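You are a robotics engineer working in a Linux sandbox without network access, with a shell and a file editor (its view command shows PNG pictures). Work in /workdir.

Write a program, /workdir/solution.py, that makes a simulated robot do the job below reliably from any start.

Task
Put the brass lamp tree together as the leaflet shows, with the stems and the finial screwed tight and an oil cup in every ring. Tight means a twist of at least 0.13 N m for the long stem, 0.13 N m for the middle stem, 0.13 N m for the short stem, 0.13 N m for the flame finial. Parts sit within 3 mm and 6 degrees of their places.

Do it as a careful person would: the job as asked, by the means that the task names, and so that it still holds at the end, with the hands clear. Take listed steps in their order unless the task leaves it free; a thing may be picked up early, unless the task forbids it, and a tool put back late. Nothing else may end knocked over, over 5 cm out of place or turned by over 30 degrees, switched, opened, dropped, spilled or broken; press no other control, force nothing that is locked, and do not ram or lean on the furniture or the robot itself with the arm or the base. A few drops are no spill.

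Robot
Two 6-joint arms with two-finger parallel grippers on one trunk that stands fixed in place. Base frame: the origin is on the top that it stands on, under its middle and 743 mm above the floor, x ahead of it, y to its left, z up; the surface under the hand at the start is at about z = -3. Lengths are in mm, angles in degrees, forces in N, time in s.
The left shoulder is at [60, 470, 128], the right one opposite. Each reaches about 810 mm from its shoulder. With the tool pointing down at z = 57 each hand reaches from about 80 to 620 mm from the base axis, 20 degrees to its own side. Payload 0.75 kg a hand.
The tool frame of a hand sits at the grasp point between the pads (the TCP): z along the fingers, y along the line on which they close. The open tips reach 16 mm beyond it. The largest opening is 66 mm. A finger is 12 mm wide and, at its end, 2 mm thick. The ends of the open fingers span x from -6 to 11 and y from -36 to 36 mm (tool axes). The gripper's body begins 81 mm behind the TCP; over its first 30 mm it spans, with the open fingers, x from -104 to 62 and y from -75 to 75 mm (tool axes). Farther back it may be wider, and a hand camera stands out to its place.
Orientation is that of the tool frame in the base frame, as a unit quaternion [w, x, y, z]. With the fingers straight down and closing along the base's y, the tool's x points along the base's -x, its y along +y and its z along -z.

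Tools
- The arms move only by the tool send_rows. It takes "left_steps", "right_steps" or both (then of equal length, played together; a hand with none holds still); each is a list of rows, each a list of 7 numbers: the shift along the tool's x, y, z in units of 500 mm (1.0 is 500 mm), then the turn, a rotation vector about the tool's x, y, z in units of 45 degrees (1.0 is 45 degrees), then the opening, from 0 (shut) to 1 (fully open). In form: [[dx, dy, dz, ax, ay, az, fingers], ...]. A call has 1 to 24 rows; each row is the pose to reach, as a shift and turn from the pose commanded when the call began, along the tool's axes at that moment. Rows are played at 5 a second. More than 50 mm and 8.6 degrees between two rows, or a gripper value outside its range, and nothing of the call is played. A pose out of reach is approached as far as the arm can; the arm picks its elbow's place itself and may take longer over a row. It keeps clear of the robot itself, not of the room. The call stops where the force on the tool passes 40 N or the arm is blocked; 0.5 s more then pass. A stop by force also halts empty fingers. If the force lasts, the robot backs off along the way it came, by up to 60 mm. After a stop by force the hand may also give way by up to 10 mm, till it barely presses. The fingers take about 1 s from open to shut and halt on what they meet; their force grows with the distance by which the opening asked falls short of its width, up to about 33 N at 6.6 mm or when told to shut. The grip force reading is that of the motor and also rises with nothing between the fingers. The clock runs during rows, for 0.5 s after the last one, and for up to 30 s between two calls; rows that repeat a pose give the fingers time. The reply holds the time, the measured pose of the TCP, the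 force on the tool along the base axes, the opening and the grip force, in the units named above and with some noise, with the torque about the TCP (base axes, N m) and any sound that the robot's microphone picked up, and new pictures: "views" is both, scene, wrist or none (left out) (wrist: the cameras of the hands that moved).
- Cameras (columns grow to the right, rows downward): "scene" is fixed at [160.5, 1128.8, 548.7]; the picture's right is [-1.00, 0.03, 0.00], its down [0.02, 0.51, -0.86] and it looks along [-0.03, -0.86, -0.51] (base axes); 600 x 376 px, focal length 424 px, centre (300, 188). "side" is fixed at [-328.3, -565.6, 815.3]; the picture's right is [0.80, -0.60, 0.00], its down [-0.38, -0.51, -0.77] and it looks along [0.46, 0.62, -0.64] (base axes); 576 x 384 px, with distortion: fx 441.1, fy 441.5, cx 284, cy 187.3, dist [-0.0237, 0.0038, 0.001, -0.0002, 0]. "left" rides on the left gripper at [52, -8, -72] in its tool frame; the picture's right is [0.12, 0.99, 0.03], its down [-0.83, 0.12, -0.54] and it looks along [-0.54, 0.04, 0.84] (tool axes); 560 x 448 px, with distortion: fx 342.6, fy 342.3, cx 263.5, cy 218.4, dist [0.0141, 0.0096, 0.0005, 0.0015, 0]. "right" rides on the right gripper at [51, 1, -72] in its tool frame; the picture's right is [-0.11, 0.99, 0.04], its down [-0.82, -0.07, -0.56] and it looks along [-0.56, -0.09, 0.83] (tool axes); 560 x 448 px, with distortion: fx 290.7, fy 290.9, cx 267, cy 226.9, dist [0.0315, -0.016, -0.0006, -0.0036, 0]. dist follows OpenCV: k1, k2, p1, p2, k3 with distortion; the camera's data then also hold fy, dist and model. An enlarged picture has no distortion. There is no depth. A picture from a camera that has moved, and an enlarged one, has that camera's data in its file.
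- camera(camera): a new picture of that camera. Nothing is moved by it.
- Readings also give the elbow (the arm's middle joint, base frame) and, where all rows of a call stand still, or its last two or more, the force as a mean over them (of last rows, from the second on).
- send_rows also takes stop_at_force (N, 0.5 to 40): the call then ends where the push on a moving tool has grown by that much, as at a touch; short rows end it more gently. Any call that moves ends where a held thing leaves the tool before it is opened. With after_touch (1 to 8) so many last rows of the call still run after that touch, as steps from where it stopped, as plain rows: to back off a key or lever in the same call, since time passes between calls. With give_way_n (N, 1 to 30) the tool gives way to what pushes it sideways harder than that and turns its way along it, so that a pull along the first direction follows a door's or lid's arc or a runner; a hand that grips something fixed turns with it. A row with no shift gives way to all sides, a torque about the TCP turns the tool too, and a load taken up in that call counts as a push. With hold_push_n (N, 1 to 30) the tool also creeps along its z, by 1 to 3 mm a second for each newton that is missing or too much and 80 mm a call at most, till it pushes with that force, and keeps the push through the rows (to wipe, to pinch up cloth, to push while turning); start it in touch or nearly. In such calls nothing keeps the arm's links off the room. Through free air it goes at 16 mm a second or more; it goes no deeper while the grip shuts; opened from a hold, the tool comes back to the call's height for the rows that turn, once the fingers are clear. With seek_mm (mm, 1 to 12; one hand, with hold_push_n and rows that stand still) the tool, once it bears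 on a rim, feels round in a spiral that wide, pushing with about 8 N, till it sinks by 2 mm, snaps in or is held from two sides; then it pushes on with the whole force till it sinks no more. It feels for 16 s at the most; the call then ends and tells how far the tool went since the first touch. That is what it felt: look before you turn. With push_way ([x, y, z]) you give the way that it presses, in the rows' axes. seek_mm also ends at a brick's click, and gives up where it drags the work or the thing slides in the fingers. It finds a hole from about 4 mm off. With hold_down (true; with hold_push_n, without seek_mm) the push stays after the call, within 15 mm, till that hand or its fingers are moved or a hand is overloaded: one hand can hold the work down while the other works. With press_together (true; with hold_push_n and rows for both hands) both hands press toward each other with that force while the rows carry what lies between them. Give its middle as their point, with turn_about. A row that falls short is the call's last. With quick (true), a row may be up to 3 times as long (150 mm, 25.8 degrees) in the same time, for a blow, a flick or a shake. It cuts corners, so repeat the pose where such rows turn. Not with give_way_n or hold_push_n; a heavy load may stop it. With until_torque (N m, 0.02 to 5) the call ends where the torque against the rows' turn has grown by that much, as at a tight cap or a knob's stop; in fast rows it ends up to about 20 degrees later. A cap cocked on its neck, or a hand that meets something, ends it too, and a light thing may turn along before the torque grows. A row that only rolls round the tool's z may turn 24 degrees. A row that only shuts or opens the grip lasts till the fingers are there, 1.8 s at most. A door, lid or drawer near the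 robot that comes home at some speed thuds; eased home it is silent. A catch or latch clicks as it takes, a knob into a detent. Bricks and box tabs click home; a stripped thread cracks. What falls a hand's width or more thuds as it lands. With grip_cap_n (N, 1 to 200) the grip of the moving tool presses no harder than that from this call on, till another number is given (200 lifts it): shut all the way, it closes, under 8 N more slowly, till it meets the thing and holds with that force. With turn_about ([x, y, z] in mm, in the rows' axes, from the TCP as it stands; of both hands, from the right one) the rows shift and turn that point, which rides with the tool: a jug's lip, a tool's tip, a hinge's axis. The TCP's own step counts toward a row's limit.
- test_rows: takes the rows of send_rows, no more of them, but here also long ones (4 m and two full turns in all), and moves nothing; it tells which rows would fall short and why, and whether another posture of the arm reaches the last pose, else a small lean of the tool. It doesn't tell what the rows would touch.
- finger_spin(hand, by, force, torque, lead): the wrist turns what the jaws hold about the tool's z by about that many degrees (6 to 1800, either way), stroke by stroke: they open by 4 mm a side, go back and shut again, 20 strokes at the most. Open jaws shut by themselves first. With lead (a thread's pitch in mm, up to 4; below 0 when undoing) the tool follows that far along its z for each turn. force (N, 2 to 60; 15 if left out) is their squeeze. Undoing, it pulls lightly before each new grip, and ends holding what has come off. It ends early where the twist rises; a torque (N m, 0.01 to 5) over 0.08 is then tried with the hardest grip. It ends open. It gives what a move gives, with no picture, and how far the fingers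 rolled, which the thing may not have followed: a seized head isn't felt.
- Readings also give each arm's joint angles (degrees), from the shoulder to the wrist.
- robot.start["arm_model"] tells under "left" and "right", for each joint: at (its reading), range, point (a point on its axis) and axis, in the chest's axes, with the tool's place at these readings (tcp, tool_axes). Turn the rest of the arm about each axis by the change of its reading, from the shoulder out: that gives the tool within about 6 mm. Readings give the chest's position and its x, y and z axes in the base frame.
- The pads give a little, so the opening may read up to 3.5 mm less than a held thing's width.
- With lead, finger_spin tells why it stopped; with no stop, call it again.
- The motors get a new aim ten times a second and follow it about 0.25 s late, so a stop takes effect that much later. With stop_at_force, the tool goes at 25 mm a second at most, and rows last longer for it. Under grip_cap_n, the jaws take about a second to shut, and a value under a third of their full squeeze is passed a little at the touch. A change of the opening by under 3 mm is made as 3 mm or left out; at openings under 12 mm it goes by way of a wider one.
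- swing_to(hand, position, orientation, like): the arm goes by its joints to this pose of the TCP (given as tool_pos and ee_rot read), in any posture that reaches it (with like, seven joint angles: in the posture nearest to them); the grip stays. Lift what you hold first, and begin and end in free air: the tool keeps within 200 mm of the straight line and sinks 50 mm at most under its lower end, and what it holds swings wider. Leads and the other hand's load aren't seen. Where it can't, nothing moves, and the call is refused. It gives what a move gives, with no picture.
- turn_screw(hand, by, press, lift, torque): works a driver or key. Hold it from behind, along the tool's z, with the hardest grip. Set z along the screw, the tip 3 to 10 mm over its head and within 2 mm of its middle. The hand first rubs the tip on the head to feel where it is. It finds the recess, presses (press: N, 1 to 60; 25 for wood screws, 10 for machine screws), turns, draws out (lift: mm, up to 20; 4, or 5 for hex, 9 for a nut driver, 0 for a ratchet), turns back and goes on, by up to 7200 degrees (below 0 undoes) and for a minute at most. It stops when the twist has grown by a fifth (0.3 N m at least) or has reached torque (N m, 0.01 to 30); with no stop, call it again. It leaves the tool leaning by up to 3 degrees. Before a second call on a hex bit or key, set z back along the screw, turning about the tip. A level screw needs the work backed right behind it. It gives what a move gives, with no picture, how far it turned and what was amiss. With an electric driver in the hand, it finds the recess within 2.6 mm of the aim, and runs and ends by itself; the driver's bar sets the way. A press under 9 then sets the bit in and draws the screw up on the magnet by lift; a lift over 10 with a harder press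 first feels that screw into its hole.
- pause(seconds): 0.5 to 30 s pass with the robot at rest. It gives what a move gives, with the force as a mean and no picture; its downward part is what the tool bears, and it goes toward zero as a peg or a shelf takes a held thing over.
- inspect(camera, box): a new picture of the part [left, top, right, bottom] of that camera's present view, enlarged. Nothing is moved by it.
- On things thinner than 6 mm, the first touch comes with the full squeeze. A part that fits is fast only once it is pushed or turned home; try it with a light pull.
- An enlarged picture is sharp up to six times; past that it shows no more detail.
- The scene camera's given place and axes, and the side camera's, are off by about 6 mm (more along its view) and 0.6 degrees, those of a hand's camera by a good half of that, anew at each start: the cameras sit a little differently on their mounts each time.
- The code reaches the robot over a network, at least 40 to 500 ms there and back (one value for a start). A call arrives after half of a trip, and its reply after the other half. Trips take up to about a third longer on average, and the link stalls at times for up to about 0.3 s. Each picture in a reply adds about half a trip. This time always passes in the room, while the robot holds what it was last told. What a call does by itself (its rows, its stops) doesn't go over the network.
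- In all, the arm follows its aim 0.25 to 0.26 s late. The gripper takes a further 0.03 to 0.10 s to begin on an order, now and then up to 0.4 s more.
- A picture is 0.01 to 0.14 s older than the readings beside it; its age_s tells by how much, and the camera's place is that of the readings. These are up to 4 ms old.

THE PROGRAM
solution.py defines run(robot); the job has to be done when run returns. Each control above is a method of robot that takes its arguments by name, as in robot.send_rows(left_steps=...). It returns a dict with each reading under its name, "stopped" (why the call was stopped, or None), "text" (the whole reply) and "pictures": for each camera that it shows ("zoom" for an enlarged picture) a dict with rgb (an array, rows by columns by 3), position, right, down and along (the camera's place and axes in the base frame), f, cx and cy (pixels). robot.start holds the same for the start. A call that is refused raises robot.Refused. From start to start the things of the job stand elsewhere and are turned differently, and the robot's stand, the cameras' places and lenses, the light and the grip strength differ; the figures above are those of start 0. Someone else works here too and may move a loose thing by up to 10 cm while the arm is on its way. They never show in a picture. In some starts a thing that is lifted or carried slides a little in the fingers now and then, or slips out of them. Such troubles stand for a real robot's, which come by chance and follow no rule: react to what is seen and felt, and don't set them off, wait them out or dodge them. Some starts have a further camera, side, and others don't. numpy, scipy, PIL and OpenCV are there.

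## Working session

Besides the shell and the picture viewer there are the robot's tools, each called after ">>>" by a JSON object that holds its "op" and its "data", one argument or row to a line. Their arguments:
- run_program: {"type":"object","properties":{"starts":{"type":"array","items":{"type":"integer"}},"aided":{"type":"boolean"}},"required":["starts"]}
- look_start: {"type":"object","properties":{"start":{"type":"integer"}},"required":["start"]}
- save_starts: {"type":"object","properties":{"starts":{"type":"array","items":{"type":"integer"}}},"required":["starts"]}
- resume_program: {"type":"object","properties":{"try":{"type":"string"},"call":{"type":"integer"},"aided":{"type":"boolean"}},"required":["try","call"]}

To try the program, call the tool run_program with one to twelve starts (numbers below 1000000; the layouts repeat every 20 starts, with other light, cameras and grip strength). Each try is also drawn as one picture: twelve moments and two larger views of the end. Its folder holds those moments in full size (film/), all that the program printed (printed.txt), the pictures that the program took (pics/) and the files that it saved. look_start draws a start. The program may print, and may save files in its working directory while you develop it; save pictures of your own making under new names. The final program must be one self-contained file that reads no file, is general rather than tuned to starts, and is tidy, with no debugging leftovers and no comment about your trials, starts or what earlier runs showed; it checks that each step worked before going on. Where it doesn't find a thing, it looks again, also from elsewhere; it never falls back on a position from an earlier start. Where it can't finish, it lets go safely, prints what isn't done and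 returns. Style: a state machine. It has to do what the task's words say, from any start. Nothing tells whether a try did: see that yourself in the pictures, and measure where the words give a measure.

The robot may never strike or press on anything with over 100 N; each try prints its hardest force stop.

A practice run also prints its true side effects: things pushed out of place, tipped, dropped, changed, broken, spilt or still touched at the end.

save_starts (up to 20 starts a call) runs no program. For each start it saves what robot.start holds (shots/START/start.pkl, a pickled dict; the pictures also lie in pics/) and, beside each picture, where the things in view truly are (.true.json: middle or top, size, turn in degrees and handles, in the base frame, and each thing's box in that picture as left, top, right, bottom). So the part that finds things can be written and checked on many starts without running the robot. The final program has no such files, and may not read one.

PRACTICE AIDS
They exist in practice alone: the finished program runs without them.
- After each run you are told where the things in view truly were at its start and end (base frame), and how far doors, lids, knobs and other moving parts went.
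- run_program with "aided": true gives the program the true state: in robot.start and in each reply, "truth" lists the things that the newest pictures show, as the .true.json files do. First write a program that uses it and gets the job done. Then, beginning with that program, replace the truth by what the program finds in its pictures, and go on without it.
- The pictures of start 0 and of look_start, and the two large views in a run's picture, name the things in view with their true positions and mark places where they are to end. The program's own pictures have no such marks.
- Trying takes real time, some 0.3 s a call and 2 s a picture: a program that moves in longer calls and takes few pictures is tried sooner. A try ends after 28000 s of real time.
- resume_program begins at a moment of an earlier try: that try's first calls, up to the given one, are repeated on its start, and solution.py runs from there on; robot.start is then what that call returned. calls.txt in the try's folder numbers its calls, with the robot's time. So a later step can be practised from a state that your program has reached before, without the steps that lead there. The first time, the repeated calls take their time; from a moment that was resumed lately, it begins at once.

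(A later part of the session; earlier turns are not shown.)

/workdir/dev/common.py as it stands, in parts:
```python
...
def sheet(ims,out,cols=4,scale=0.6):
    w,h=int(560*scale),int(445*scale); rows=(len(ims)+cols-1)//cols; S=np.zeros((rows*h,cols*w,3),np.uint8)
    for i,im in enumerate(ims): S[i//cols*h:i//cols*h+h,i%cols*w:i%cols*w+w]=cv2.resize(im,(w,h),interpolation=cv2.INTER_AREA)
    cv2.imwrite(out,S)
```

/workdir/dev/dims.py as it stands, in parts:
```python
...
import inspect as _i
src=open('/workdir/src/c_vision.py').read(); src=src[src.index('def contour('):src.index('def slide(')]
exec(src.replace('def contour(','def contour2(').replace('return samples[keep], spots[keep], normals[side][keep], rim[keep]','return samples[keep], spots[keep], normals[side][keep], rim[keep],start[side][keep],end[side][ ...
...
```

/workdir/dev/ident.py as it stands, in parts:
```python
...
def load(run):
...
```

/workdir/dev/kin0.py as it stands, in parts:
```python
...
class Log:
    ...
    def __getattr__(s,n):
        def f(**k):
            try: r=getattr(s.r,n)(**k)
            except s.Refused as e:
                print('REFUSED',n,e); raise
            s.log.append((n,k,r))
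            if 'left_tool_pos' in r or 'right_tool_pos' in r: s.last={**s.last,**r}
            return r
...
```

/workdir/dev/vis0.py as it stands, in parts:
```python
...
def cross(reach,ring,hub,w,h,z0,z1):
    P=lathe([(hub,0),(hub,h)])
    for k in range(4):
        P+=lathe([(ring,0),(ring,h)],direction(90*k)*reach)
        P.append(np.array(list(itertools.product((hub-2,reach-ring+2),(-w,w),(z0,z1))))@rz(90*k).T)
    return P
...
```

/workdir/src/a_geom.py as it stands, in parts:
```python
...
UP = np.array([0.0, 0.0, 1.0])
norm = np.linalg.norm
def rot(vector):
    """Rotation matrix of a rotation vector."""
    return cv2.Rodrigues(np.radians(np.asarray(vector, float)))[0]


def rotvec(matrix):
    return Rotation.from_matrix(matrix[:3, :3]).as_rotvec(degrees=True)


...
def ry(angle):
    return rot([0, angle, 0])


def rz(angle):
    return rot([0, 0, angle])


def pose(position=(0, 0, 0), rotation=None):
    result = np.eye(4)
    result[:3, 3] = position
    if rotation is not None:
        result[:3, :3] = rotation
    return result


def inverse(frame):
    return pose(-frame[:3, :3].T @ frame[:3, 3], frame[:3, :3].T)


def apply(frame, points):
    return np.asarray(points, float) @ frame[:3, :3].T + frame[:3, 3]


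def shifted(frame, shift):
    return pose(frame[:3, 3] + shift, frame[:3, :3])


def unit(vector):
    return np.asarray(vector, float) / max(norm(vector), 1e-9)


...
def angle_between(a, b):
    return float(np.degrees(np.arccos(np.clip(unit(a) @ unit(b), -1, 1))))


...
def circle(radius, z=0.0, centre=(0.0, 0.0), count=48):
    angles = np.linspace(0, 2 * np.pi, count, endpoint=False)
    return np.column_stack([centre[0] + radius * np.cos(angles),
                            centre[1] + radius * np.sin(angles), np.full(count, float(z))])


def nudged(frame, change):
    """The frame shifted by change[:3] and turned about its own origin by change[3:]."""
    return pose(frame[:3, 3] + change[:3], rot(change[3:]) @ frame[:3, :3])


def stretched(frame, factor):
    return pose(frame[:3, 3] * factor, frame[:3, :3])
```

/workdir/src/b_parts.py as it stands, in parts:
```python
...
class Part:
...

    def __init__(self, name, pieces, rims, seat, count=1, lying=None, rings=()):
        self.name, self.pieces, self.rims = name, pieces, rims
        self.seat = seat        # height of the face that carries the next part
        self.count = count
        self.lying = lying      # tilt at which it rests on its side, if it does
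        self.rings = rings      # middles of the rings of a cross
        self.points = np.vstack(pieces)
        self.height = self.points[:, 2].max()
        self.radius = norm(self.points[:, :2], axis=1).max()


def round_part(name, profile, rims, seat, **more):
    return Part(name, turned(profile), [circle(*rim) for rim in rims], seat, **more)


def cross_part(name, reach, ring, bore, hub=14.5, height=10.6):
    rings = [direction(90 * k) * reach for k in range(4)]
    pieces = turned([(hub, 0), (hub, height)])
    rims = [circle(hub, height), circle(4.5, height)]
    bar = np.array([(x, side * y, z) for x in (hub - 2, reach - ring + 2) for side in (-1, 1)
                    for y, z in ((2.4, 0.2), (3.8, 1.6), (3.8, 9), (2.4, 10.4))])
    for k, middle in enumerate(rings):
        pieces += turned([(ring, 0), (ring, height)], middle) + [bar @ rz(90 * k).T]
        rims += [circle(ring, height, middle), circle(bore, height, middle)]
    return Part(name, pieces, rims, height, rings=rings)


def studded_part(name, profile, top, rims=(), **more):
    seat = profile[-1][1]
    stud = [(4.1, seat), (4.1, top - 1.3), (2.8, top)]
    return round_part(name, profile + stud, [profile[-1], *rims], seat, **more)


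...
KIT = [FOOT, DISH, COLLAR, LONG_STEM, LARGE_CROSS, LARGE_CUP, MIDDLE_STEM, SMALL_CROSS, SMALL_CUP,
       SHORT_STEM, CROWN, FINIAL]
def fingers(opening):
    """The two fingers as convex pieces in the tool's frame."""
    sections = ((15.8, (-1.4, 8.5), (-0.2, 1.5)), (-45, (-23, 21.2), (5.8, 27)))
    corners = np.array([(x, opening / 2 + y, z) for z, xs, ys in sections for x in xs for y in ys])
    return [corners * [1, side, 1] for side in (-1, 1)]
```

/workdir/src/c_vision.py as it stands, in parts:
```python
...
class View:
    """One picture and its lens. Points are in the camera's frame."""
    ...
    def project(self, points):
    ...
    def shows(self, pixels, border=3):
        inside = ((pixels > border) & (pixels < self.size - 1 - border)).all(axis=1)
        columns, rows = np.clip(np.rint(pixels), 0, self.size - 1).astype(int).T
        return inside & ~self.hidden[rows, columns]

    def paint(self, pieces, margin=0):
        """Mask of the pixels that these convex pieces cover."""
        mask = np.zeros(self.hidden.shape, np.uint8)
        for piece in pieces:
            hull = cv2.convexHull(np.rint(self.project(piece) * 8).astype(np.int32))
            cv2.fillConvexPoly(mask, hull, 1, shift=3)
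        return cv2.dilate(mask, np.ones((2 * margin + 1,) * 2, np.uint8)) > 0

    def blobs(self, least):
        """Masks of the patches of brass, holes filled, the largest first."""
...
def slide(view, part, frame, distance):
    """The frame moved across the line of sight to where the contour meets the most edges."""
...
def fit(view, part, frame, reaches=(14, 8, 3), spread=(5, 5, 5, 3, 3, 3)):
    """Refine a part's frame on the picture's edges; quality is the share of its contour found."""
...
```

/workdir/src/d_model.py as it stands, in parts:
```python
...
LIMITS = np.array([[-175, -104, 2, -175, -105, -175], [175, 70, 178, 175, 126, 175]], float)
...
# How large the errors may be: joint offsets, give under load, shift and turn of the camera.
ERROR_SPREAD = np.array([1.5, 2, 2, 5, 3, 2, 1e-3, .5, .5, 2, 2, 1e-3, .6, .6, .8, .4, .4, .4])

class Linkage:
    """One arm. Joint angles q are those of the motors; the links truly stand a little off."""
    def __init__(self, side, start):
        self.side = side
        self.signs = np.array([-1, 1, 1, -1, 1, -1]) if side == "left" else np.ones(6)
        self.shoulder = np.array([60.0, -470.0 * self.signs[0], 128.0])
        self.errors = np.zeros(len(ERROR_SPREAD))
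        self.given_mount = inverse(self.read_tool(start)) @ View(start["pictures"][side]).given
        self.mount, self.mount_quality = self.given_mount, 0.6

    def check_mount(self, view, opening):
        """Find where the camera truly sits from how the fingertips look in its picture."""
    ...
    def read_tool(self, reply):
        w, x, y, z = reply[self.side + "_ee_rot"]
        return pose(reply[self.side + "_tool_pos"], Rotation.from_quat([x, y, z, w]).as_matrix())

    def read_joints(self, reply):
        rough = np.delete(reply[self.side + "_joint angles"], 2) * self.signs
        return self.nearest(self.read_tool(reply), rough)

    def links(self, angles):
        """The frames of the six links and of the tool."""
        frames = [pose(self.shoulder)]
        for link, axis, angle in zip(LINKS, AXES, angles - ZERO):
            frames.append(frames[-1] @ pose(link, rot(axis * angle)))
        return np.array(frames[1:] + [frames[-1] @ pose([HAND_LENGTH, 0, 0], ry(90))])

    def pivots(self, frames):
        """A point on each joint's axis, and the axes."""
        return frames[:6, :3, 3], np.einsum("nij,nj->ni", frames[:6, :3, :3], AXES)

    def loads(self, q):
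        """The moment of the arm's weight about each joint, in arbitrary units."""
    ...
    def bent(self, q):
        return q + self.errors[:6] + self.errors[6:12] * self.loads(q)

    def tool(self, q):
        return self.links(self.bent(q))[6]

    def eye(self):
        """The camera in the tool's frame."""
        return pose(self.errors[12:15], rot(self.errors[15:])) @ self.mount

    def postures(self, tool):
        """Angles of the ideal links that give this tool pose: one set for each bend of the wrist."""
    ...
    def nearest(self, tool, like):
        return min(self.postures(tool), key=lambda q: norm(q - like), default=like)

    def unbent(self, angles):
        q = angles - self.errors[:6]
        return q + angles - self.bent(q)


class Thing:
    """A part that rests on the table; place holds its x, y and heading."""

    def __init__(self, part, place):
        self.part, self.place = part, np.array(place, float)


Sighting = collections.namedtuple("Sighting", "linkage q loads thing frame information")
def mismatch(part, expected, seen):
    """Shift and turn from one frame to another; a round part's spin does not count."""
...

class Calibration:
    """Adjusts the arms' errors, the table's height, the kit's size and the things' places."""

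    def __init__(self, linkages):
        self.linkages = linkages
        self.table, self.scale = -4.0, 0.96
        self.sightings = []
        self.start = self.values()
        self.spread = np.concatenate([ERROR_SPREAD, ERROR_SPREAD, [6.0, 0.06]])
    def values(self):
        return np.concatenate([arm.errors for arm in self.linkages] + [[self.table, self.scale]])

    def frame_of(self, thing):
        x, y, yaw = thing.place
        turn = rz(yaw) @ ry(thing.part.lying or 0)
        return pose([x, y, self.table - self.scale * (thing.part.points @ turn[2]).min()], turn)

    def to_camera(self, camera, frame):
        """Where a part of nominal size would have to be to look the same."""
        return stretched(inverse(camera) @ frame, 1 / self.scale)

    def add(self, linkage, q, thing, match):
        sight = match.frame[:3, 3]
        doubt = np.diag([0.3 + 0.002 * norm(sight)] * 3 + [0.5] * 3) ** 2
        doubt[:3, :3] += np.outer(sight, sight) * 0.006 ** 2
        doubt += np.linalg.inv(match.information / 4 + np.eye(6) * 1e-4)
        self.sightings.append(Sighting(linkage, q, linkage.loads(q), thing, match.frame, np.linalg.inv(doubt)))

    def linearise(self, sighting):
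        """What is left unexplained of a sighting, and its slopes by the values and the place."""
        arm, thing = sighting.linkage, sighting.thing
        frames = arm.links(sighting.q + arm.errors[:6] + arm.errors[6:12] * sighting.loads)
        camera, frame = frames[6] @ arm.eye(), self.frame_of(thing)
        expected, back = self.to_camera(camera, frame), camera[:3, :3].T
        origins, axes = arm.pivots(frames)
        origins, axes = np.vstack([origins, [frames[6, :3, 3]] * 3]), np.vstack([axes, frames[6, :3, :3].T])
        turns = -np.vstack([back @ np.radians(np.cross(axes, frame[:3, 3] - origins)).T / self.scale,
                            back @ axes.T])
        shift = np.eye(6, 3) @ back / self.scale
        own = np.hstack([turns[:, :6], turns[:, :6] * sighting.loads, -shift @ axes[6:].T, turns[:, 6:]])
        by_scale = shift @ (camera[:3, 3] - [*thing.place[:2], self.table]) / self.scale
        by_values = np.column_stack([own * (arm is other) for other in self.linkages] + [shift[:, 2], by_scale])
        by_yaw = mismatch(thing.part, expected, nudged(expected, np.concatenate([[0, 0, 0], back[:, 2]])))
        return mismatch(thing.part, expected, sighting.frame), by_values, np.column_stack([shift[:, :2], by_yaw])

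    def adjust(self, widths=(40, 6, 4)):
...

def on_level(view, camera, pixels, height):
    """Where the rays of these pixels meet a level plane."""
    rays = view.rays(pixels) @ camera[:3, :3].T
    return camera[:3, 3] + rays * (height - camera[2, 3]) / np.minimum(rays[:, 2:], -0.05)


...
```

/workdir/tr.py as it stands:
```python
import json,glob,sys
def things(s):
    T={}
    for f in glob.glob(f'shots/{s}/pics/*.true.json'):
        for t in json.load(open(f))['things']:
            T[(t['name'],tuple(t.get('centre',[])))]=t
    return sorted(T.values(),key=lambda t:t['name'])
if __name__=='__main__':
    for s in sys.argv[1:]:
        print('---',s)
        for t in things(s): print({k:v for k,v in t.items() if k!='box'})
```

```bash
cd /workdir && python3 - <<'EOF'
s=open('src/b_parts.py').read()
a=s.index('FOOT = '); b=s.index('KIT = ')
s=s[:a]+'''FOOT = studded_part("foot", [(69.7, 0), (69.7, 6.8), (58, 9), (35, 20), (19.9, 32), (19.9, 35.3)], 75.6,
                    [(69.7, 6.8)])
DISH = round_part("drip dish", [(45.8, 0), (58.45, 14.6)],
                  [(58.45, 14.6), (57.05, 14.6), (11.45, 14.7), (4.55, 14.7)], 14.8)
COLLAR = round_part("collar", [(11.5, 0), (17.6, 3.4), (18.6, 7.6), (17.6, 11.4), (11.2, 14.8)],
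                    [(4.55, 14.8)], 14.8)
CROWN = round_part("crown dish", [(16.2, 0), (28.85, 10.1)],
                   [(28.85, 10.1), (27.35, 10.1), (11.3, 10.2), (4.55, 10.2)], 10.4)
LARGE_CROSS = cross_part("large cross", 84.3, 14.45, 10.83)
SMALL_CROSS = cross_part("small cross", 52.9, 12.37, 8.73)
LARGE_CUP = round_part("large cup", [(10.45, 0), (10.45, 7.2), (14.6, 7.2), (22.23, 15.4), (22.23, 25)],
                       [(22.23, 25), (20.7, 25)], 7.2, count=4)
SMALL_CUP = round_part("small cup", [(8.4, 0), (8.4, 7.2), (12.5, 7.2), (17.93, 15.2), (17.93, 25.1)],
                       [(17.93, 25.1), (16.38, 25.1)], 7.2, count=4)
LONG_STEM = studded_part("long stem", [(15.8, 0), (15.8, 9.6), (11.7, 14.8), (16.7, 34.1), (10.65, 59),
                                       (14.65, 63.5), (14.65, 67.5)], 89, lying=93.7)
MIDDLE_STEM = studded_part("middle stem", [(14.7, 0), (14.7, 9.6), (10.6, 14.7), (15.4, 28.6), (9.55, 46.4),
                                           (13.6, 50.8), (13.6, 54.8)], 76.3, lying=94.7)
SHORT_STEM = studded_part("short stem", [(13.75, 0), (13.75, 9.6), (10.3, 14), (13.5, 22.5), (8.8, 32.3),
                                         (12.55, 35.9), (12.55, 40)], 61.6, lying=96.8)
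FINIAL = round_part("finial", [(10.5, 0), (10.5, 9.5), (7.6, 14.7), (12.4, 23.7), (10.8, 28.7), (4.5, 40.5),
                               (1, 49.5)], [], 49.5, lying=83.7)
'''+s[b:]
s=s.replace("hub=14.5, height=10.6","hub=14.42, height=10.5")
s+='''def hand_balls(opening):
    """Balls (x, y, z, radius) that fill the hand, in the tool's frame."""
    finger = [(3.5, 1, 11, 4), (2, 3, 2, 7), (1, 6, -10, 9), (-7, 10, -25, 10), (8, 10, -25, 10),
              (-13, 15, -45, 13), (12, 15, -45, 13), (-16, 14, -68, 15), (18, 14, -68, 15)]
    body = [(0, y, -95, 20) for y in (-60, -30, 0, 30, 60)] + [
        (52, 0, -75, 22), (30, 0, -95, 18), (0, 0, -125, 36), (0, 0, -160, 32), (0, 0, -200, 36),
        (-50, 0, -138, 20), (-82, 0, -127, 28), (-105, 0, -125, 28)]
    return np.array([(x, side * (y + opening / 2), z, r) for x, y, z, r in finger for side in (-1, 1)] + body)


'''
open('src/b_parts.py','w').write(s)
s=open('src/d_model.py').read()
s=s.replace("1e-3, .5, .5, 2, 2, 1e-3, .6, .6, .8, .4, .4, .4","1e-3, .2, .2, .7, .7, 1e-3, .4, .4, .5, .3, .3, .3").replace("[1.5, 2, 2, 5, 3, 2,","[1.5, 1, 1, 5, 2, 2.5,")
open('src/d_model.py','w').write(s)
EOF
cat > dev/lag2.py <<'EOF'
exec(open('/workdir/dev/common.py').read())
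for run in ('003_start0','003_start12','006_start0','006_start7','006_start12'):
    L=pickle.load(open(f'runs/{run}/log.pkl','rb')); st=L[0][2]; A={h:Linkage(h,st) for h in ('left','right')}; D={h:[] for h in A}; prev={h:A[h].read_joints(st) for h in A}
    for c,k,r in L[1:]:
        if c=='swing_to': h=k['hand']; w,x,y,z=k['orientation']; T=pose(k['position'],Rotation.from_quat([x,y,z,w]).as_matrix())
        elif 'cmd' in r: h=r['cmd'][0]; T=pose(*r['cmd'][1:])
        else: continue
        a=A[h]; q=a.read_joints(r); D[h].append((a.nearest(T,q)-q,a.loads(q),q-prev[h])); prev[h]=q
    for h in A:
        d=np.array(D[h]); o=[]
        for j in range(6):
            k=abs(d[:,2,j])>2; X=np.column_stack([d[k,1,j],np.sign(d[k,2,j]),np.sign(d[k,2,j])*abs(d[k,1,j])*(j==1)]); y=d[k,0,j]; w=np.ones(len(y))
            for _ in range(10): c=np.linalg.lstsq(X*w[:,None],y*w,rcond=1e-6)[0]; e=y-X@c; w=1/(1+(e/.15)**2)
            o.append((*c,np.median(abs(e))))
        o=np.array(o); print(run,h[0],'sag',o[1:5,0],'play',o[:,1],o[1,2].round(2),'res',o[:,3])
L=pickle.load(open('runs/005_start0/log.pkl','rb')); st=L[0][2]; A={h:Linkage(h,st) for h in ('left','right')}; ims=[]
for h in A: A[h].check_mount(View(st['pictures'][h]),66)
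A['left'].errors[:12]=[1.16,-0.38,0.31,-3.6,-0.56,-1.55,0,0.03,0.07,1.26,-0.18,0]; A['right'].errors[:6]=[0.57,0.45,-0.43,-2.16,0.42,1.36]
for c,k,r in L:
    if 'left_tool_pos' in r: last=r
    if (c=='inspect' and k['box'][0]==140) or (c=='camera' and len(ims)==4):
        p=list(r['pictures'].values())[0]; v=View(p); cam=A['left'].tool(A['left'].read_joints(last))@A['left'].eye(); T=inverse(cam)@A['right'].tool(A['right'].read_joints(last)); B=hand_balls(last['right_grip_width']); X=apply(T,B[:,:3]); im=np.clip(p['rgb'][...,::-1]*1.6,0,255).astype(np.uint8).copy()
        for uv,x,b in zip(v.project(X),X,B): cv2.circle(im,tuple(uv.astype(int)),int(b[3]*v.focal[0]/x[2]),(0,0,255),1)
        if c=='camera':
            for P in (circle(45,0),circle(45,50),circle(30,200,(-30,0)),circle(75,0,(60,-470)),circle(75,80,(60,-470))):
                for uv in v.project(apply(inverse(cam),P)): cv2.circle(im,tuple(uv.astype(int)),1,(255,0,255),-1)
        ims.append(im)
sheet(ims,'pics/f.png',3,0.85)
EOF
python3 dev/lag2.py
```

```text
003_start0 l sag [  0.7   -4.26   6.58 -71.55] play [ 0.34 -1.49  0.77  0.21  0.17  0.29] 0.32 res [0.78 2.08 3.57 0.33 3.77 2.46]
003_start0 r sag [-0.57 -0.65 -5.49 -0.75] play [0.22 0.15 0.52 0.01 0.12 0.33] 0.33 res [0.09 0.05 0.13 0.07 0.09 0.09]
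003_start12 l sag [  0.22  -4.7   -2.35 -68.2 ] play [ 0.23 -2.53  0.49  0.11  0.23  0.2 ] 1.73 res [0.38 1.97 4.02 0.26 4.27 2.34]
003_start12 r sag [-0.56 -0.48 -2.52 -1.27] play [0.29 0.47 0.33 0.06 0.16 0.27] 0.03 res [0.08 0.07 0.17 0.07 0.17 0.15]
006_start0 l sag [-0.58 -0.61 -7.21 -2.2 ] play [0.27 0.14 0.52 0.04 0.07 0.35] 0.3 res [0.04 0.09 0.07 0.08 0.1  0.13]
006_start0 r sag [-0.67 -0.54 -4.36 -3.64] play [0.33 0.02 0.43 0.17 0.18 0.3 ] 0.49 res [0.09 0.06 0.06 0.06 0.1  0.25]
006_start7 l sag [-0.61 -0.46 -6.85 -1.92] play [0.24 0.2  0.43 0.03 0.13 0.36] 0.22 res [0.09 0.06 0.07 0.07 0.05 0.11]
006_start7 r sag [-0.62 -0.56 -4.75 -3.52] play [0.35 0.03 0.42 0.16 0.12 0.39] 0.41 res [0.1  0.08 0.07 0.12 0.08 0.13]
006_start12 l sag [-0.62 -0.54 -7.98 -2.98] play [0.21 0.09 0.44 0.11 0.12 0.35] 0.35 res [0.07 0.07 0.04 0.08 0.07 0.08]
006_start12 r sag [-0.6  -0.54 -4.68 -6.42] play [0.35 0.42 0.55 0.17 0.19 0.32] 0.11 res [0.08 0.04 0.08 0.1  0.12 0.15]
```

View /workdir/pics/f.png

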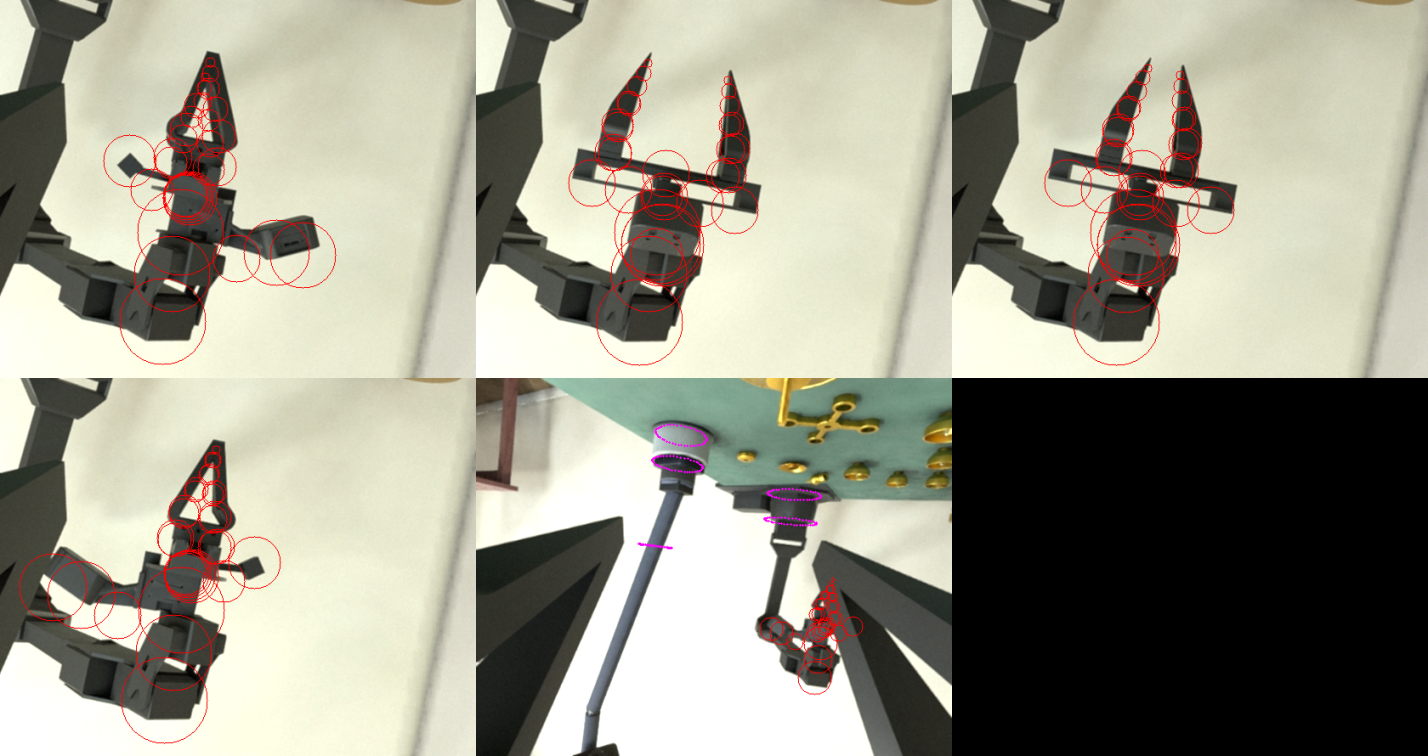

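```bash
cd /workdir && python3 - <<'EOF'
s=open('src/b_parts.py').read()
a=s.index('def hand_balls(')
s=s[:a]+'''def hand_balls(opening, camera):
    """Balls (x, y, z, radius) that fill the hand, in the tool's frame."""
    finger = [(3.5, 1, 9, 4), (2, 3, 0, 7), (1, 6, -11, 9), (-7, 10, -25, 11), (8, 10, -25, 11),
              (-13, 15, -45, 14), (12, 15, -45, 14), (-16, 14, -68, 17), (18, 14, -68, 17)]
    body = [(0, y, -90, 22) for y in (-60, -30, 0, 30, 60)] + [
        (*camera, 19), (30, 0, -92, 18), (0, 0, -125, 40), (0, 0, -160, 38), (0, 0, -200, 44),
        (-50, 0, -131, 22), (-80, 0, -123, 31), (-100, 0, -119, 31)]
    return np.array([(x, side * (y + opening / 2), z, r) for x, y, z, r in finger for side in (-1, 1)] + body)


'''
s=s.replace("count=1, lying=None, rings=()","count=1, tilts=(0,), rings=()").replace("        self.lying = lying      # tilt at which it rests on its side, if it does\n","        self.tilts = tilts      # how it can rest on the table\n")
import re
s=re.sub(r"lying=([\d.]+)",r"tilts=(\1, 0)",s)
open('src/b_parts.py','w').write(s)
s=open('src/d_model.py').read()
s=s.replace('''    def __init__(self, part, place):
        self.part, self.place = part, np.array(place, float)
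''','''    def __init__(self, part, tilt, place):
        self.part, self.tilt, self.place = part, tilt, np.array(place, float)
''').replace("ry(thing.part.lying or 0)","ry(thing.tilt)")
a=s.index('def on_level(')
s=s[:a]
open('src/d_model.py','w').write(s)
EOF
cat > src/e_arm.py <<'EOF'
# --------------------------------------------------------------------------------------
# Moving an arm whose joints sag and stick
# --------------------------------------------------------------------------------------

OPEN = 66.0
SAG = np.array([0, 0.6, 0.54, 5.7, 2.3, 0])             # degrees for each unit of load
FRICTION = np.array([0.27, 0.12, 0.16, 0.08, 0.1, 0.3])  # degrees that a moving joint trails
LOAD_FRICTION = np.array([0, 0.32, 0.32, 0, 0, 0])


class Trouble(Exception):
    """A step did not go as it should."""


Load = collections.namedtuple("Load", "part frame")


class Arm(Linkage):
    """q is where the joints are, aim is where the present command is meant to hold them."""

    def __init__(self, robot, side):
        super().__init__(side, robot.start)
        self.robot = robot
        self.way = np.zeros(6)
        self.opening = OPEN
        self.load = None
        self.take(robot.start)

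    def take(self, reply):
        self.q = self.aim = self.read_joints(reply)
        self.width = reply[self.side + "_grip_width"]
        return reply

    def here(self):
        return self.tool(self.q)

    def solve(self, tool):
        """Joint angles that truly put the tool there, or None where it is out of easy reach."""
        for angles in self.postures(tool)[:1]:
            q = self.unbent(angles)
            if np.all(q > LIMITS[0] + [3, 3, 26, 3, 115, 6]) and np.all(q < LIMITS[1] - [3, 3, 6, 3, 3, 6]):
                return q
        return None

    def command(self, q):
        """The pose to ask for so that the joints come to rest at q."""
        loads = self.loads(q)
        return self.links(q - SAG * loads + (FRICTION + LOAD_FRICTION * np.abs(loads)) * self.way)[6]

    def send(self, poses, **options):
        """Play tool poses that are given relative to the present command."""
        rows = [[*(p[:3, 3] / 500), *(rotvec(p) / 45), self.opening / OPEN] for p in poses]
        return self.take(self.robot.send_rows(**{self.side + "_steps": np.array(rows).tolist()}, **options))

    def follow(self, path, pace=36.0, pressing=False):
        """Go through these joint angles at so many mm a row."""
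        poses, last = [self.command(self.aim)], self.aim
        for q in path:
            self.way = np.where(np.abs(q - last) > 0.01, np.sign(q - last), self.way)
            poses += [self.command(p) for p in np.linspace(last, q, 2 + int(np.abs(q - last).max() / 2))]
            last = q
        steps = [inverse(a) @ b for a, b in zip(poses, poses[1:])]
        run = np.cumsum([0] + [max(norm(s[:3, 3]) / pace, norm(rotvec(s)) / 8, 1e-6) for s in steps])
        base, stages = poses[0], np.linspace(0, run[-1], 2 + int(run[-1] / 20))
        for begin, end in zip(stages, stages[1:]):
            rows = np.arange(int(end - begin) + 3)
            speeds = np.minimum(np.minimum(rows, rows[::-1]) + 1, 3)
            marks = np.interp(begin + (end - begin) * np.cumsum(speeds) / speeds.sum(), run, range(len(run)))
            stops = [poses[k] @ pose(share * steps[k][:3, 3], rot(share * rotvec(steps[k])))
                     for k, share in ((int(m), m % 1) for m in marks * (1 - 1e-9))]
            reply = self.send([inverse(base) @ stop for stop in stops + stops[-1:]])
            if reply["stopped"]:
                raise Trouble(f"the {self.side} arm was stopped: {reply['stopped']}")
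            base = stops[-1]
        if pressing:
            self.aim = last

    def line(self, goal, pace=20.0, pressing=False):
        """Take the tool straight to this pose."""
        start = self.tool(self.aim)
        change = np.concatenate([goal[:3, 3] - start[:3, 3], rotvec(goal[:3, :3] @ start[:3, :3].T)])
        count = 1 + int(norm(change) / 15)
        path = [self.solve(nudged(start, change * (k + 1) / count)) for k in range(count)]
        if path[-1] is None:
            raise Trouble(f"the {self.side} arm cannot reach that far")
        self.follow([q for q in path if q is not None], pace, pressing)

    def settle(self, goal, point, across=0.3, along=1.0):
        """Creep until this point of the tool is where the goal has it. The wrist does the fine part."""
        for _ in range(8):
            frames = self.links(self.bent(self.q))
            error = apply(goal, point) - apply(frames[6], point)
            ahead = error @ frames[6, :3, 2]
            if abs(ahead) > along or norm(error) > 4:
                self.line(goal, 6)
            elif norm(error - ahead * frames[6, :3, 2]) > across:
                origins, axes = self.pivots(frames)
                slopes = np.radians(np.cross(axes, apply(frames[6], point) - origins))[3:5]
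                roll, pitch = np.linalg.lstsq(slopes.T, error, rcond=None)[0]
                self.follow([self.q + [0, 0, 0, roll, pitch, -roll * axes[3] @ axes[5]]])
            else:
                break

    def grip(self, opening):
        aim, self.opening = self.aim, min(opening, OPEN)
        self.send([np.eye(4)] * 3)
        self.aim = aim

    def balls(self, q, opening, load_balls):
        """Balls that fill the arm from the elbow on, with what it carries."""
        frames = self.links(q + self.errors[:6])
        hand = np.vstack([hand_balls(opening, self.mount[:3, 3]), load_balls])
        hand[:, :3] = apply(frames[6], hand[:, :3])
        forearm = np.linspace(frames[2, :3, 3], frames[3, :3, 3], 7, endpoint=False)
        return np.vstack([hand, np.column_stack([forearm, np.full(7, 46)])])

    def picture(self, box=None):
        """A view from the hand's camera, enlarged to the box if one is given, the fingers masked."""
        if box is None:
            view = self.lens = View(self.robot.camera(camera=self.side)["pictures"][self.side])
            if self.mount_quality < 0.9 and self.width > 60 and not self.load:
                self.check_mount(view, self.width)
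        else:
            view = View(self.robot.inspect(camera=self.side, box=[int(v) for v in box])["pictures"]["zoom"])
        view.q = self.nearest(view.given @ inverse(self.given_mount), self.q)
        view.hidden = view.paint(placed(inverse(self.eye()), fingers(self.width)), int(view.focal[0] / 150))
        return view

    def camera(self, view):
        return self.tool(view.q) @ self.eye()


EOF
cat >> src/a_geom.py <<'EOF'
def placed(frame, pieces, scale=1.0):
    return [apply(frame, piece * scale) for piece in pieces]


EOF
cat > src/f_world.py <<'EOF'
# --------------------------------------------------------------------------------------
# What is known of the table: the parts on it, the lamp so far, and what else is in the way
# --------------------------------------------------------------------------------------

CELL = 20.0
GROUND = np.stack(np.meshgrid(np.arange(-120, 801, CELL), np.arange(-900, 901, CELL), indexing="ij"), axis=2)
LEVELS = np.arange(0.0, 241, 40)    # ground not seen to be bare may be taken up to the last of these
OWN_GROUND = 170                    # nothing but the robot and the parts stands nearer than this
GOOD = 0.62                         # least score of a match that is believed


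def posts(pieces):
    """Upright cylinders (x, y, radius, bottom, top) round these convex pieces."""
    result = np.zeros((len(pieces), 5))
    for row, piece in zip(result, pieces):
        low, high = piece.min(axis=0), piece.max(axis=0)
        row[:2] = (low + high)[:2] / 2
        row[2:] = norm(piece[:, :2] - row[:2], axis=1).max(), low[2], high[2]
    return result


def clearance(balls, cylinders):
    """The least gap between any ball and any cylinder, up to 40 mm."""
    x, y, radius, bottom, top = cylinders.T
    low, high = (balls[:, :3] - balls[:, 3:]).min(axis=0) - 40, (balls[:, :3] + balls[:, 3:]).max(axis=0) + 40
    near = (x + radius > low[0]) & (x - radius < high[0]) & (y + radius > low[1]) & (y - radius < high[1])
    x, y, radius, bottom, top = cylinders[near & (top > low[2])].T
    beside = np.hypot(balls[:, :1] - x, balls[:, 1:2] - y) - radius
    above = np.maximum(balls[:, 2:3] - top, bottom - balls[:, 2:3])
    gaps = np.where((beside > 0) & (above > 0), np.hypot(beside, above), np.maximum(beside, above))
    return float((gaps - balls[:, 3:]).min(initial=40))


def on_level(view, camera, pixels, height):
    """Where the rays of these pixels meet a level plane."""
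    rays = view.rays(pixels) @ camera[:3, :3].T
    return camera[:3, 3] + rays * (height - camera[2, 3]) / np.minimum(rays[:, 2:], -0.05)


def pixels_of(mask, stride=1):
    return np.argwhere(mask[::stride, ::stride])[:, ::-1] * stride


class World(Calibration):
    def __init__(self, robot):
        self.arms = [Arm(robot, "left"), Arm(robot, "right")]
        super().__init__(self.arms)
        self.things = []
        self.lamp = []      # Loads: the parts that are in place, with their frames in the room
        self.doubts = []    # places of brass that has not been recognised
        self.heights = np.full(GROUND.shape[:2], LEVELS[-1])

    def other(self, arm):
        return self.arms[arm is self.arms[0]]

    def pieces_of(self, part, frame):
        return placed(frame, part.pieces, self.scale)

    def brass(self, but=None):
        """Convex pieces of all the parts whose place is known."""
        loads = self.lamp + [(t.part, self.frame_of(t)) for t in self.things if t is not but]
        return [piece for load in loads for piece in self.pieces_of(*load)]

    def load_balls(self, load):
        if load is None:
            return np.zeros((0, 4))
        points = load.part.points * self.scale
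        points = points[np.unique(np.rint(points / 14), axis=0, return_index=True)[1]]
        return np.column_stack([apply(load.frame, points), np.full(len(points), 2.0)])

    def obstacles(self, arm, but=None):
        """Cylinders round everything that this arm must not touch."""
        heights = self.heights * (GROUND[..., 0] > OWN_GROUND)
        walls = heights > cv2.erode(heights, np.ones((3, 3)))
        ground = [(x, y, CELL / 2, -50, top) for (x, y), top in zip(GROUND[walls], heights[walls])]
        robot = [(0, 0, 47, -50, 55), (0, 0, 38, -50, 110), (-15, 0, 30, -50, 900), (0, 0, 2000, -50, self.table)]
        for each in self.arms:
            robot += [(*each.shoulder[:2], 66, -50, 160), (*each.shoulder[:2], 100, -50, 20)]
        other = self.other(arm)
        robot += [(x, y, r + 10, z - r, z + r)
                  for x, y, z, r in other.balls(other.q, other.width, self.load_balls(other.load))]
        return np.vstack([np.reshape(ground + robot, (-1, 5)), posts(self.brass(but))])

    def map_ground(self, view, camera):
        """Whatever shows against the bare table, or lies under a known part, is free."""
        red, green = view.image[..., 0], view.image[..., 1]
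        greenness = cv2.blur((green - red) / (green + red + 12), (3, 3))
        parts = view.paint(placed(inverse(camera), self.brass()), 7)
        bare = cv2.erode(((greenness > 0.045) | parts).astype(np.uint8), np.ones((3, 3))) > 0
        for level in LEVELS:
            points = apply(inverse(camera), np.insert(GROUND.reshape(-1, 2), 2, self.table + level, axis=1))
            pixels = view.project(points)
            free = view.shows(pixels) & (points[:, 2] > 50) & (norm(points, axis=1) < 2 * camera[2, 3])
            free[free] = bare[tuple(np.rint(pixels[free, ::-1]).astype(int).T)]
            self.heights[free.reshape(self.heights.shape) & (self.heights > level)] = level

    def identify(self, view, camera, mask):
        """The part that explains a patch of brass best: score, thing and match."""
        pixels, guesses = pixels_of(mask, 3), []
        for part, tilt in [(part, tilt) for part in KIT for tilt in part.tilts]:
            middle = apply(self.frame_of(Thing(part, tilt, [0, 0, 0])), [0, 0, 0.5 * max(part.seat, 15)])
            ground = on_level(view, camera, pixels, middle[2])
            spots = (ground - ground.mean(axis=0)) @ [1, 1j, 0]
            order = 4 if part.rings else 2
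            axis = np.angle((spots ** order).sum(), deg=True) / order
            for yaw in (axis, axis + 180)[:2 if tilt % 180 else 1]:
                thing = Thing(part, tilt, [*(ground.mean(axis=0) - rz(yaw) @ middle)[:2], yaw])
                frame = self.to_camera(camera, self.frame_of(thing))
                drawn = pixels_of(view.paint(placed(frame, part.pieces)) & ~view.hidden, 3)
                if 0.6 < len(drawn) / len(pixels) < 1.7:
                    seen, meant = (unit(view.rays(p.mean(axis=0))[0]) for p in (pixels, drawn))
                    distance = norm(ground.mean(axis=0) - camera[:3, 3]) / self.scale
                    moved = shifted(frame, distance * (seen * np.sqrt(len(drawn) / len(pixels)) - meant))
                    guesses.append((likeness(view, mask, part, moved, frame), thing, moved, frame))
        results = [(0.0, None, None)]
        for _, thing, moved, frame in sorted(guesses, key=lambda guess: -guess[0])[:4]:
            match = fit(view, thing.part, moved, (30, 18, 12, 8, 3), (20, 20, 20, 5, 5, 5))
            results.append((match.quality * likeness(view, mask, thing.part, match.frame, frame), thing, match))
        return max(results, key=lambda result: result[0])

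    def enter(self, arm, view, thing, match):
        """Note a part that has been recognised, as a new one or as one seen before."""
        for known in self.things:
            if (known.part, known.tilt) == (thing.part, thing.tilt) and norm((known.place - thing.place)[:2]) < 30:
                turn = 90 * round((known.place[2] - thing.place[2]) / 90) if thing.part.rings else 0
                thing, match = known, match._replace(frame=match.frame @ pose(rotation=rz(turn)))
                break
        else:
            self.things.append(thing)
        self.add(arm, view.q, thing, match)
        self.adjust()

    def scan(self, arm, repeats=2):
        """Look closely at every patch of brass in view that is not known, and at some that are."""
        view = arm.picture()
        for mask in view.blobs(120):
            camera, pixels = arm.camera(view), pixels_of(mask)
            spot = on_level(view, camera, pixels.mean(axis=0), self.table + 12)[0]
            size = np.sqrt(len(pixels)) * apply(inverse(camera), spot)[2] / view.focal[0]
            if not 15 < size < 175 or angle_between(camera[:3, 3] - spot, UP) > 48:
                continue
            known = view.paint(placed(inverse(camera), self.brass()), 4)[mask].mean() > 0.8
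            box = np.concatenate([pixels.min(axis=0) - 8, pixels.max(axis=0) + 9]).clip(0, np.tile(view.size, 2))
            whole = view.shows(pixels_of(cv2.dilate(mask.astype(np.uint8), np.ones((3, 3))))).all()
            if whole and (repeats > 0 or not known):
                repeats -= known
                close = arm.picture(box)
                middle = close.project(view.rays(pixels.mean(axis=0)))[0]
                masks = close.blobs(0.4 * len(pixels) * (close.focal[0] / view.focal[0]) ** 2)
                for patch in sorted(masks, key=lambda m: norm(pixels_of(m, 3).mean(axis=0) - middle))[:1]:
                    score, thing, match = self.identify(close, arm.camera(close), patch)
                    if score > GOOD:
                        self.enter(arm, close, thing, match)
                        known = True
            if not known:
                self.doubts.append(spot)
        if sum(sighting.linkage is arm for sighting in self.sightings) > 1:
            self.map_ground(view, arm.camera(view))

    def match(self, arm, part, frame, distance, covers=()):
        """Enlarge the place where a part should be, and fit it within this distance of there."""
        guess = self.to_camera(arm.here() @ arm.eye(), frame)
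        pixels = arm.lens.project(apply(guess, part.points))
        margin = 3 + distance * arm.lens.focal[0] / max(guess[2, 3], 50)
        box = np.concatenate([pixels.min(axis=0) - margin, pixels.max(axis=0) + margin])
        box = box.clip(0, np.tile(arm.lens.size, 2))
        if min(box[2:] - box[:2]) < 20:
            raise Trouble(f"the {part.name} is out of the camera's view")
        view = arm.picture(box)
        view.hidden |= view.paint(placed(inverse(arm.camera(view)), covers), int(view.focal[0] / 150))
        return view, fit(view, part, slide(view, part, guess, distance))

    def fused(self, arm, view, part, expected, match, spread):
        """The frame in the room that agrees best with a match and with what was expected."""
        camera = arm.camera(view)
        guess = self.to_camera(camera, expected)
        axes = np.kron(np.eye(2), camera[:3, :3])
        prior = axes.T @ np.diag(1 / np.square(spread, dtype=float)) @ axes
        information = trust(match)
        change = np.linalg.solve(information + prior, information @ mismatch(part, guess, match.frame))
        return camera @ stretched(nudged(guess, change), self.scale)


def likeness(view, mask, part, frame, resting):
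    """How well a part in this frame covers the mask, at about the size it has on the table."""
    drawn = view.paint(placed(frame, part.pieces)) & ~view.hidden
    size = np.log(norm(frame[:3, 3]) / norm(resting[:3, 3]))
    return (drawn & mask).sum() / (drawn | mask).sum() * np.exp(-(size / 0.22) ** 2)


EOF
python3 - <<'EOF'
s=open('/workdir/src/d_model.py').read()
a=s.index('    def add(self'); b=s.index('    def linearise')
s=s[:a]+'''    def add(self, linkage, q, thing, match):
        self.sightings.append(Sighting(linkage, q, linkage.loads(q), thing, match.frame, trust(match)))

'''+s[b:]
s=s.replace('class Calibration:','''def trust(match):
    """The weight of a match, allowing for what the edges themselves cannot tell."""
    sight = match.frame[:3, 3]
    doubt = np.diag([0.1 + 0.001 * norm(sight)] * 3 + [0.25] * 3) ** 2
    doubt[:3, :3] += np.outer(sight, sight) * 0.003 ** 2
    return np.linalg.inv(doubt + np.linalg.inv(match.information / 3 + np.eye(6) * 1e-4))


class Calibration:''')
s=s.replace("        self.mount, self.mount_quality = self.given_mount, 0.6\n","        self.mount, self.mount_quality = self.given_mount, 0.6\n        self.check_mount(self.lens, start[side + \"_grip_width\"])\n")
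s=s.replace('''        self.given_mount = inverse(self.read_tool(start)) @ View(start["pictures"][side]).given
''','''        self.lens = View(start["pictures"][side])
        self.given_mount = inverse(self.read_tool(start)) @ self.lens.given
''')
open('/workdir/src/d_model.py','w').write(s)
s=open('/workdir/src/c_vision.py').read()
s=s.replace('''        for piece in pieces:
            hull = cv2.convexHull(np.rint(self.project(piece) * 8).astype(np.int32))
            cv2.fillConvexPoly(mask, hull, 1, shift=3)
''','''        for piece in pieces:
            if piece[:, 2].max() > 10:
                hull = cv2.convexHull(np.rint(self.project(piece) * 8).astype(np.int32))
                cv2.fillConvexPoly(mask, hull, 1, shift=3)
''')
open('/workdir/src/c_vision.py','w').write(s)
import pickle,numpy as np
from tr import things
for s in range(20):
    st=pickle.load(open(f'/workdir/shots/{s}/start.pkl','rb')); T=things(s); C=np.array([t['centre'][:2] for t in T]); f=[t for t in T if 'foot' in t['name']][0]['centre'][:2]
    dl=np.hypot(*(C-[60,470]).T); dr=np.hypot(*(C-[60,-470]).T); dn=np.minimum(dl,dr); df=np.hypot(*(C-f).T); o=np.argsort(df)[1:4]
    print(s,np.int_(st['left_tool_pos']),np.int_(st['right_tool_pos']),'foot',f,'near',int(dn.min()),'far',int(dn.max()),T[dn.argmax()]['name'][:9],'pole',int(np.hypot(*C.T).min()),[(T[i]['name'][:9],int(df[i])) for i in o])
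EOF
```

```text
0 [346 395 263] [ 394 -469  201] foot [239.0, 145.0] near 188 far 515 large oil pole 134 [('drip dish', 151), ('small lam', 166), ('small oil', 188)]
1 [276  85 272] [ 314 -158  212] foot [259.0, 30.0] near 175 far 589 long stem pole 165 [('small oil', 132), ('long stem', 166), ('small lam', 180)]
2 [332 116 212] [ 319 -149  238] foot [270.0, -15.0] near 158 far 543 large oil pole 270 [('large oil', 125), ('small lam', 157), ('drip dish', 172)]
3 [393 469 201] [ 362 -434  301] foot [299.0, -88.0] near 221 far 564 middle st pole 199 [('middle st', 123), ('large oil', 144), ('drip dish', 145)]
4 [286  14 205] [ 374 -353  278] foot [274.0, 2.0] near 145 far 558 long stem pole 153 [('small lam', 146), ('large oil', 154), ('small oil', 163)]
5 [304 288 332] [286 -29 265] foot [272.0, 103.0] near 152 far 515 lamp coll pole 86 [('lamp coll', 105), ('small oil', 152), ('drip dish', 165)]
6 [345  72 220] [ 294 -197  301] foot [291.0, -49.0] near 132 far 596 small oil pole 183 [('lamp coll', 120), ('small oil', 175), ('small lam', 179)]
7 [286   5 217] [ 275 -316  346] foot [271.0, 127.0] near 180 far 515 long stem pole 97 [('long stem', 116), ('small lam', 138), ('drip dish', 169)]
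8 [332 119 217] [ 331 -118  217] foot [255.0, 42.0] near 182 far 615 small oil pole 129 [('middle st', 114), ('drip dish', 142), ('long stem', 169)]
9 [350  33 219] [ 417 -427  244] foot [309.0, -175.0] near 182 far 581 small lam pole 213 [('small oil', 118), ('large oil', 144), ('small oil', 146)]
10 [393 472 201] [ 299 -292  320] foot [319.0, -121.0] near 161 far 577 large oil pole 166 [('lamp coll', 122), ('small oil', 140), ('small lam', 156)]
11 [296 193 295] [341 -85 209] foot [282.0, 144.0] near 146 far 598 small oil pole 107 [('drip dish', 156), ('lamp coll', 175), ('large oil', 191)]
12 [325 135 215] [ 304 -180  287] foot [288.0, 124.0] near 166 far 521 small oil pole 138 [('small oil', 117), ('large oil', 121), ('small lam', 151)]
13 [299 188 302] [280 -60 216] foot [268.0, 128.0] near 207 far 518 small oil pole 115 [('small lam', 138), ('large oil', 168), ('drip dish', 181)]
14 [314 162 220] [271 -98 278] foot [285.0, 136.0] near 132 far 547 crown dis pole 196 [('drip dish', 155), ('small oil', 155), ('lamp coll', 170)]
15 [267 233 331] [345 -66 213] foot [263.0, 192.0] near 165 far 549 large oil pole 175 [('small oil', 152), ('middle st', 156), ('drip dish', 170)]
16 [362 418 300] [286 -12 216] foot [258.0, 126.0] near 191 far 577 small oil pole 151 [('long stem', 159), ('small lam', 160), ('large oil', 175)]
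17 [336 474 244] [ 394 -470  201] foot [244.0, 118.0] near 155 far 530 middle st pole 125 [('lamp coll', 125), ('long stem', 149), ('large oil', 151)]
18 [349 228 210] [349 -31 208] foot [285.0, 126.0] near 174 far 540 middle st pole 198 [('middle st', 130), ('small lam', 169), ('large oil', 186)]
19 [287  10 212] [ 304 -287  308] foot [277.0, 21.0] near 296 far 549 middle st pole 123 [('middle st', 114), ('crown dis', 120), ('drip dish', 145)]
```

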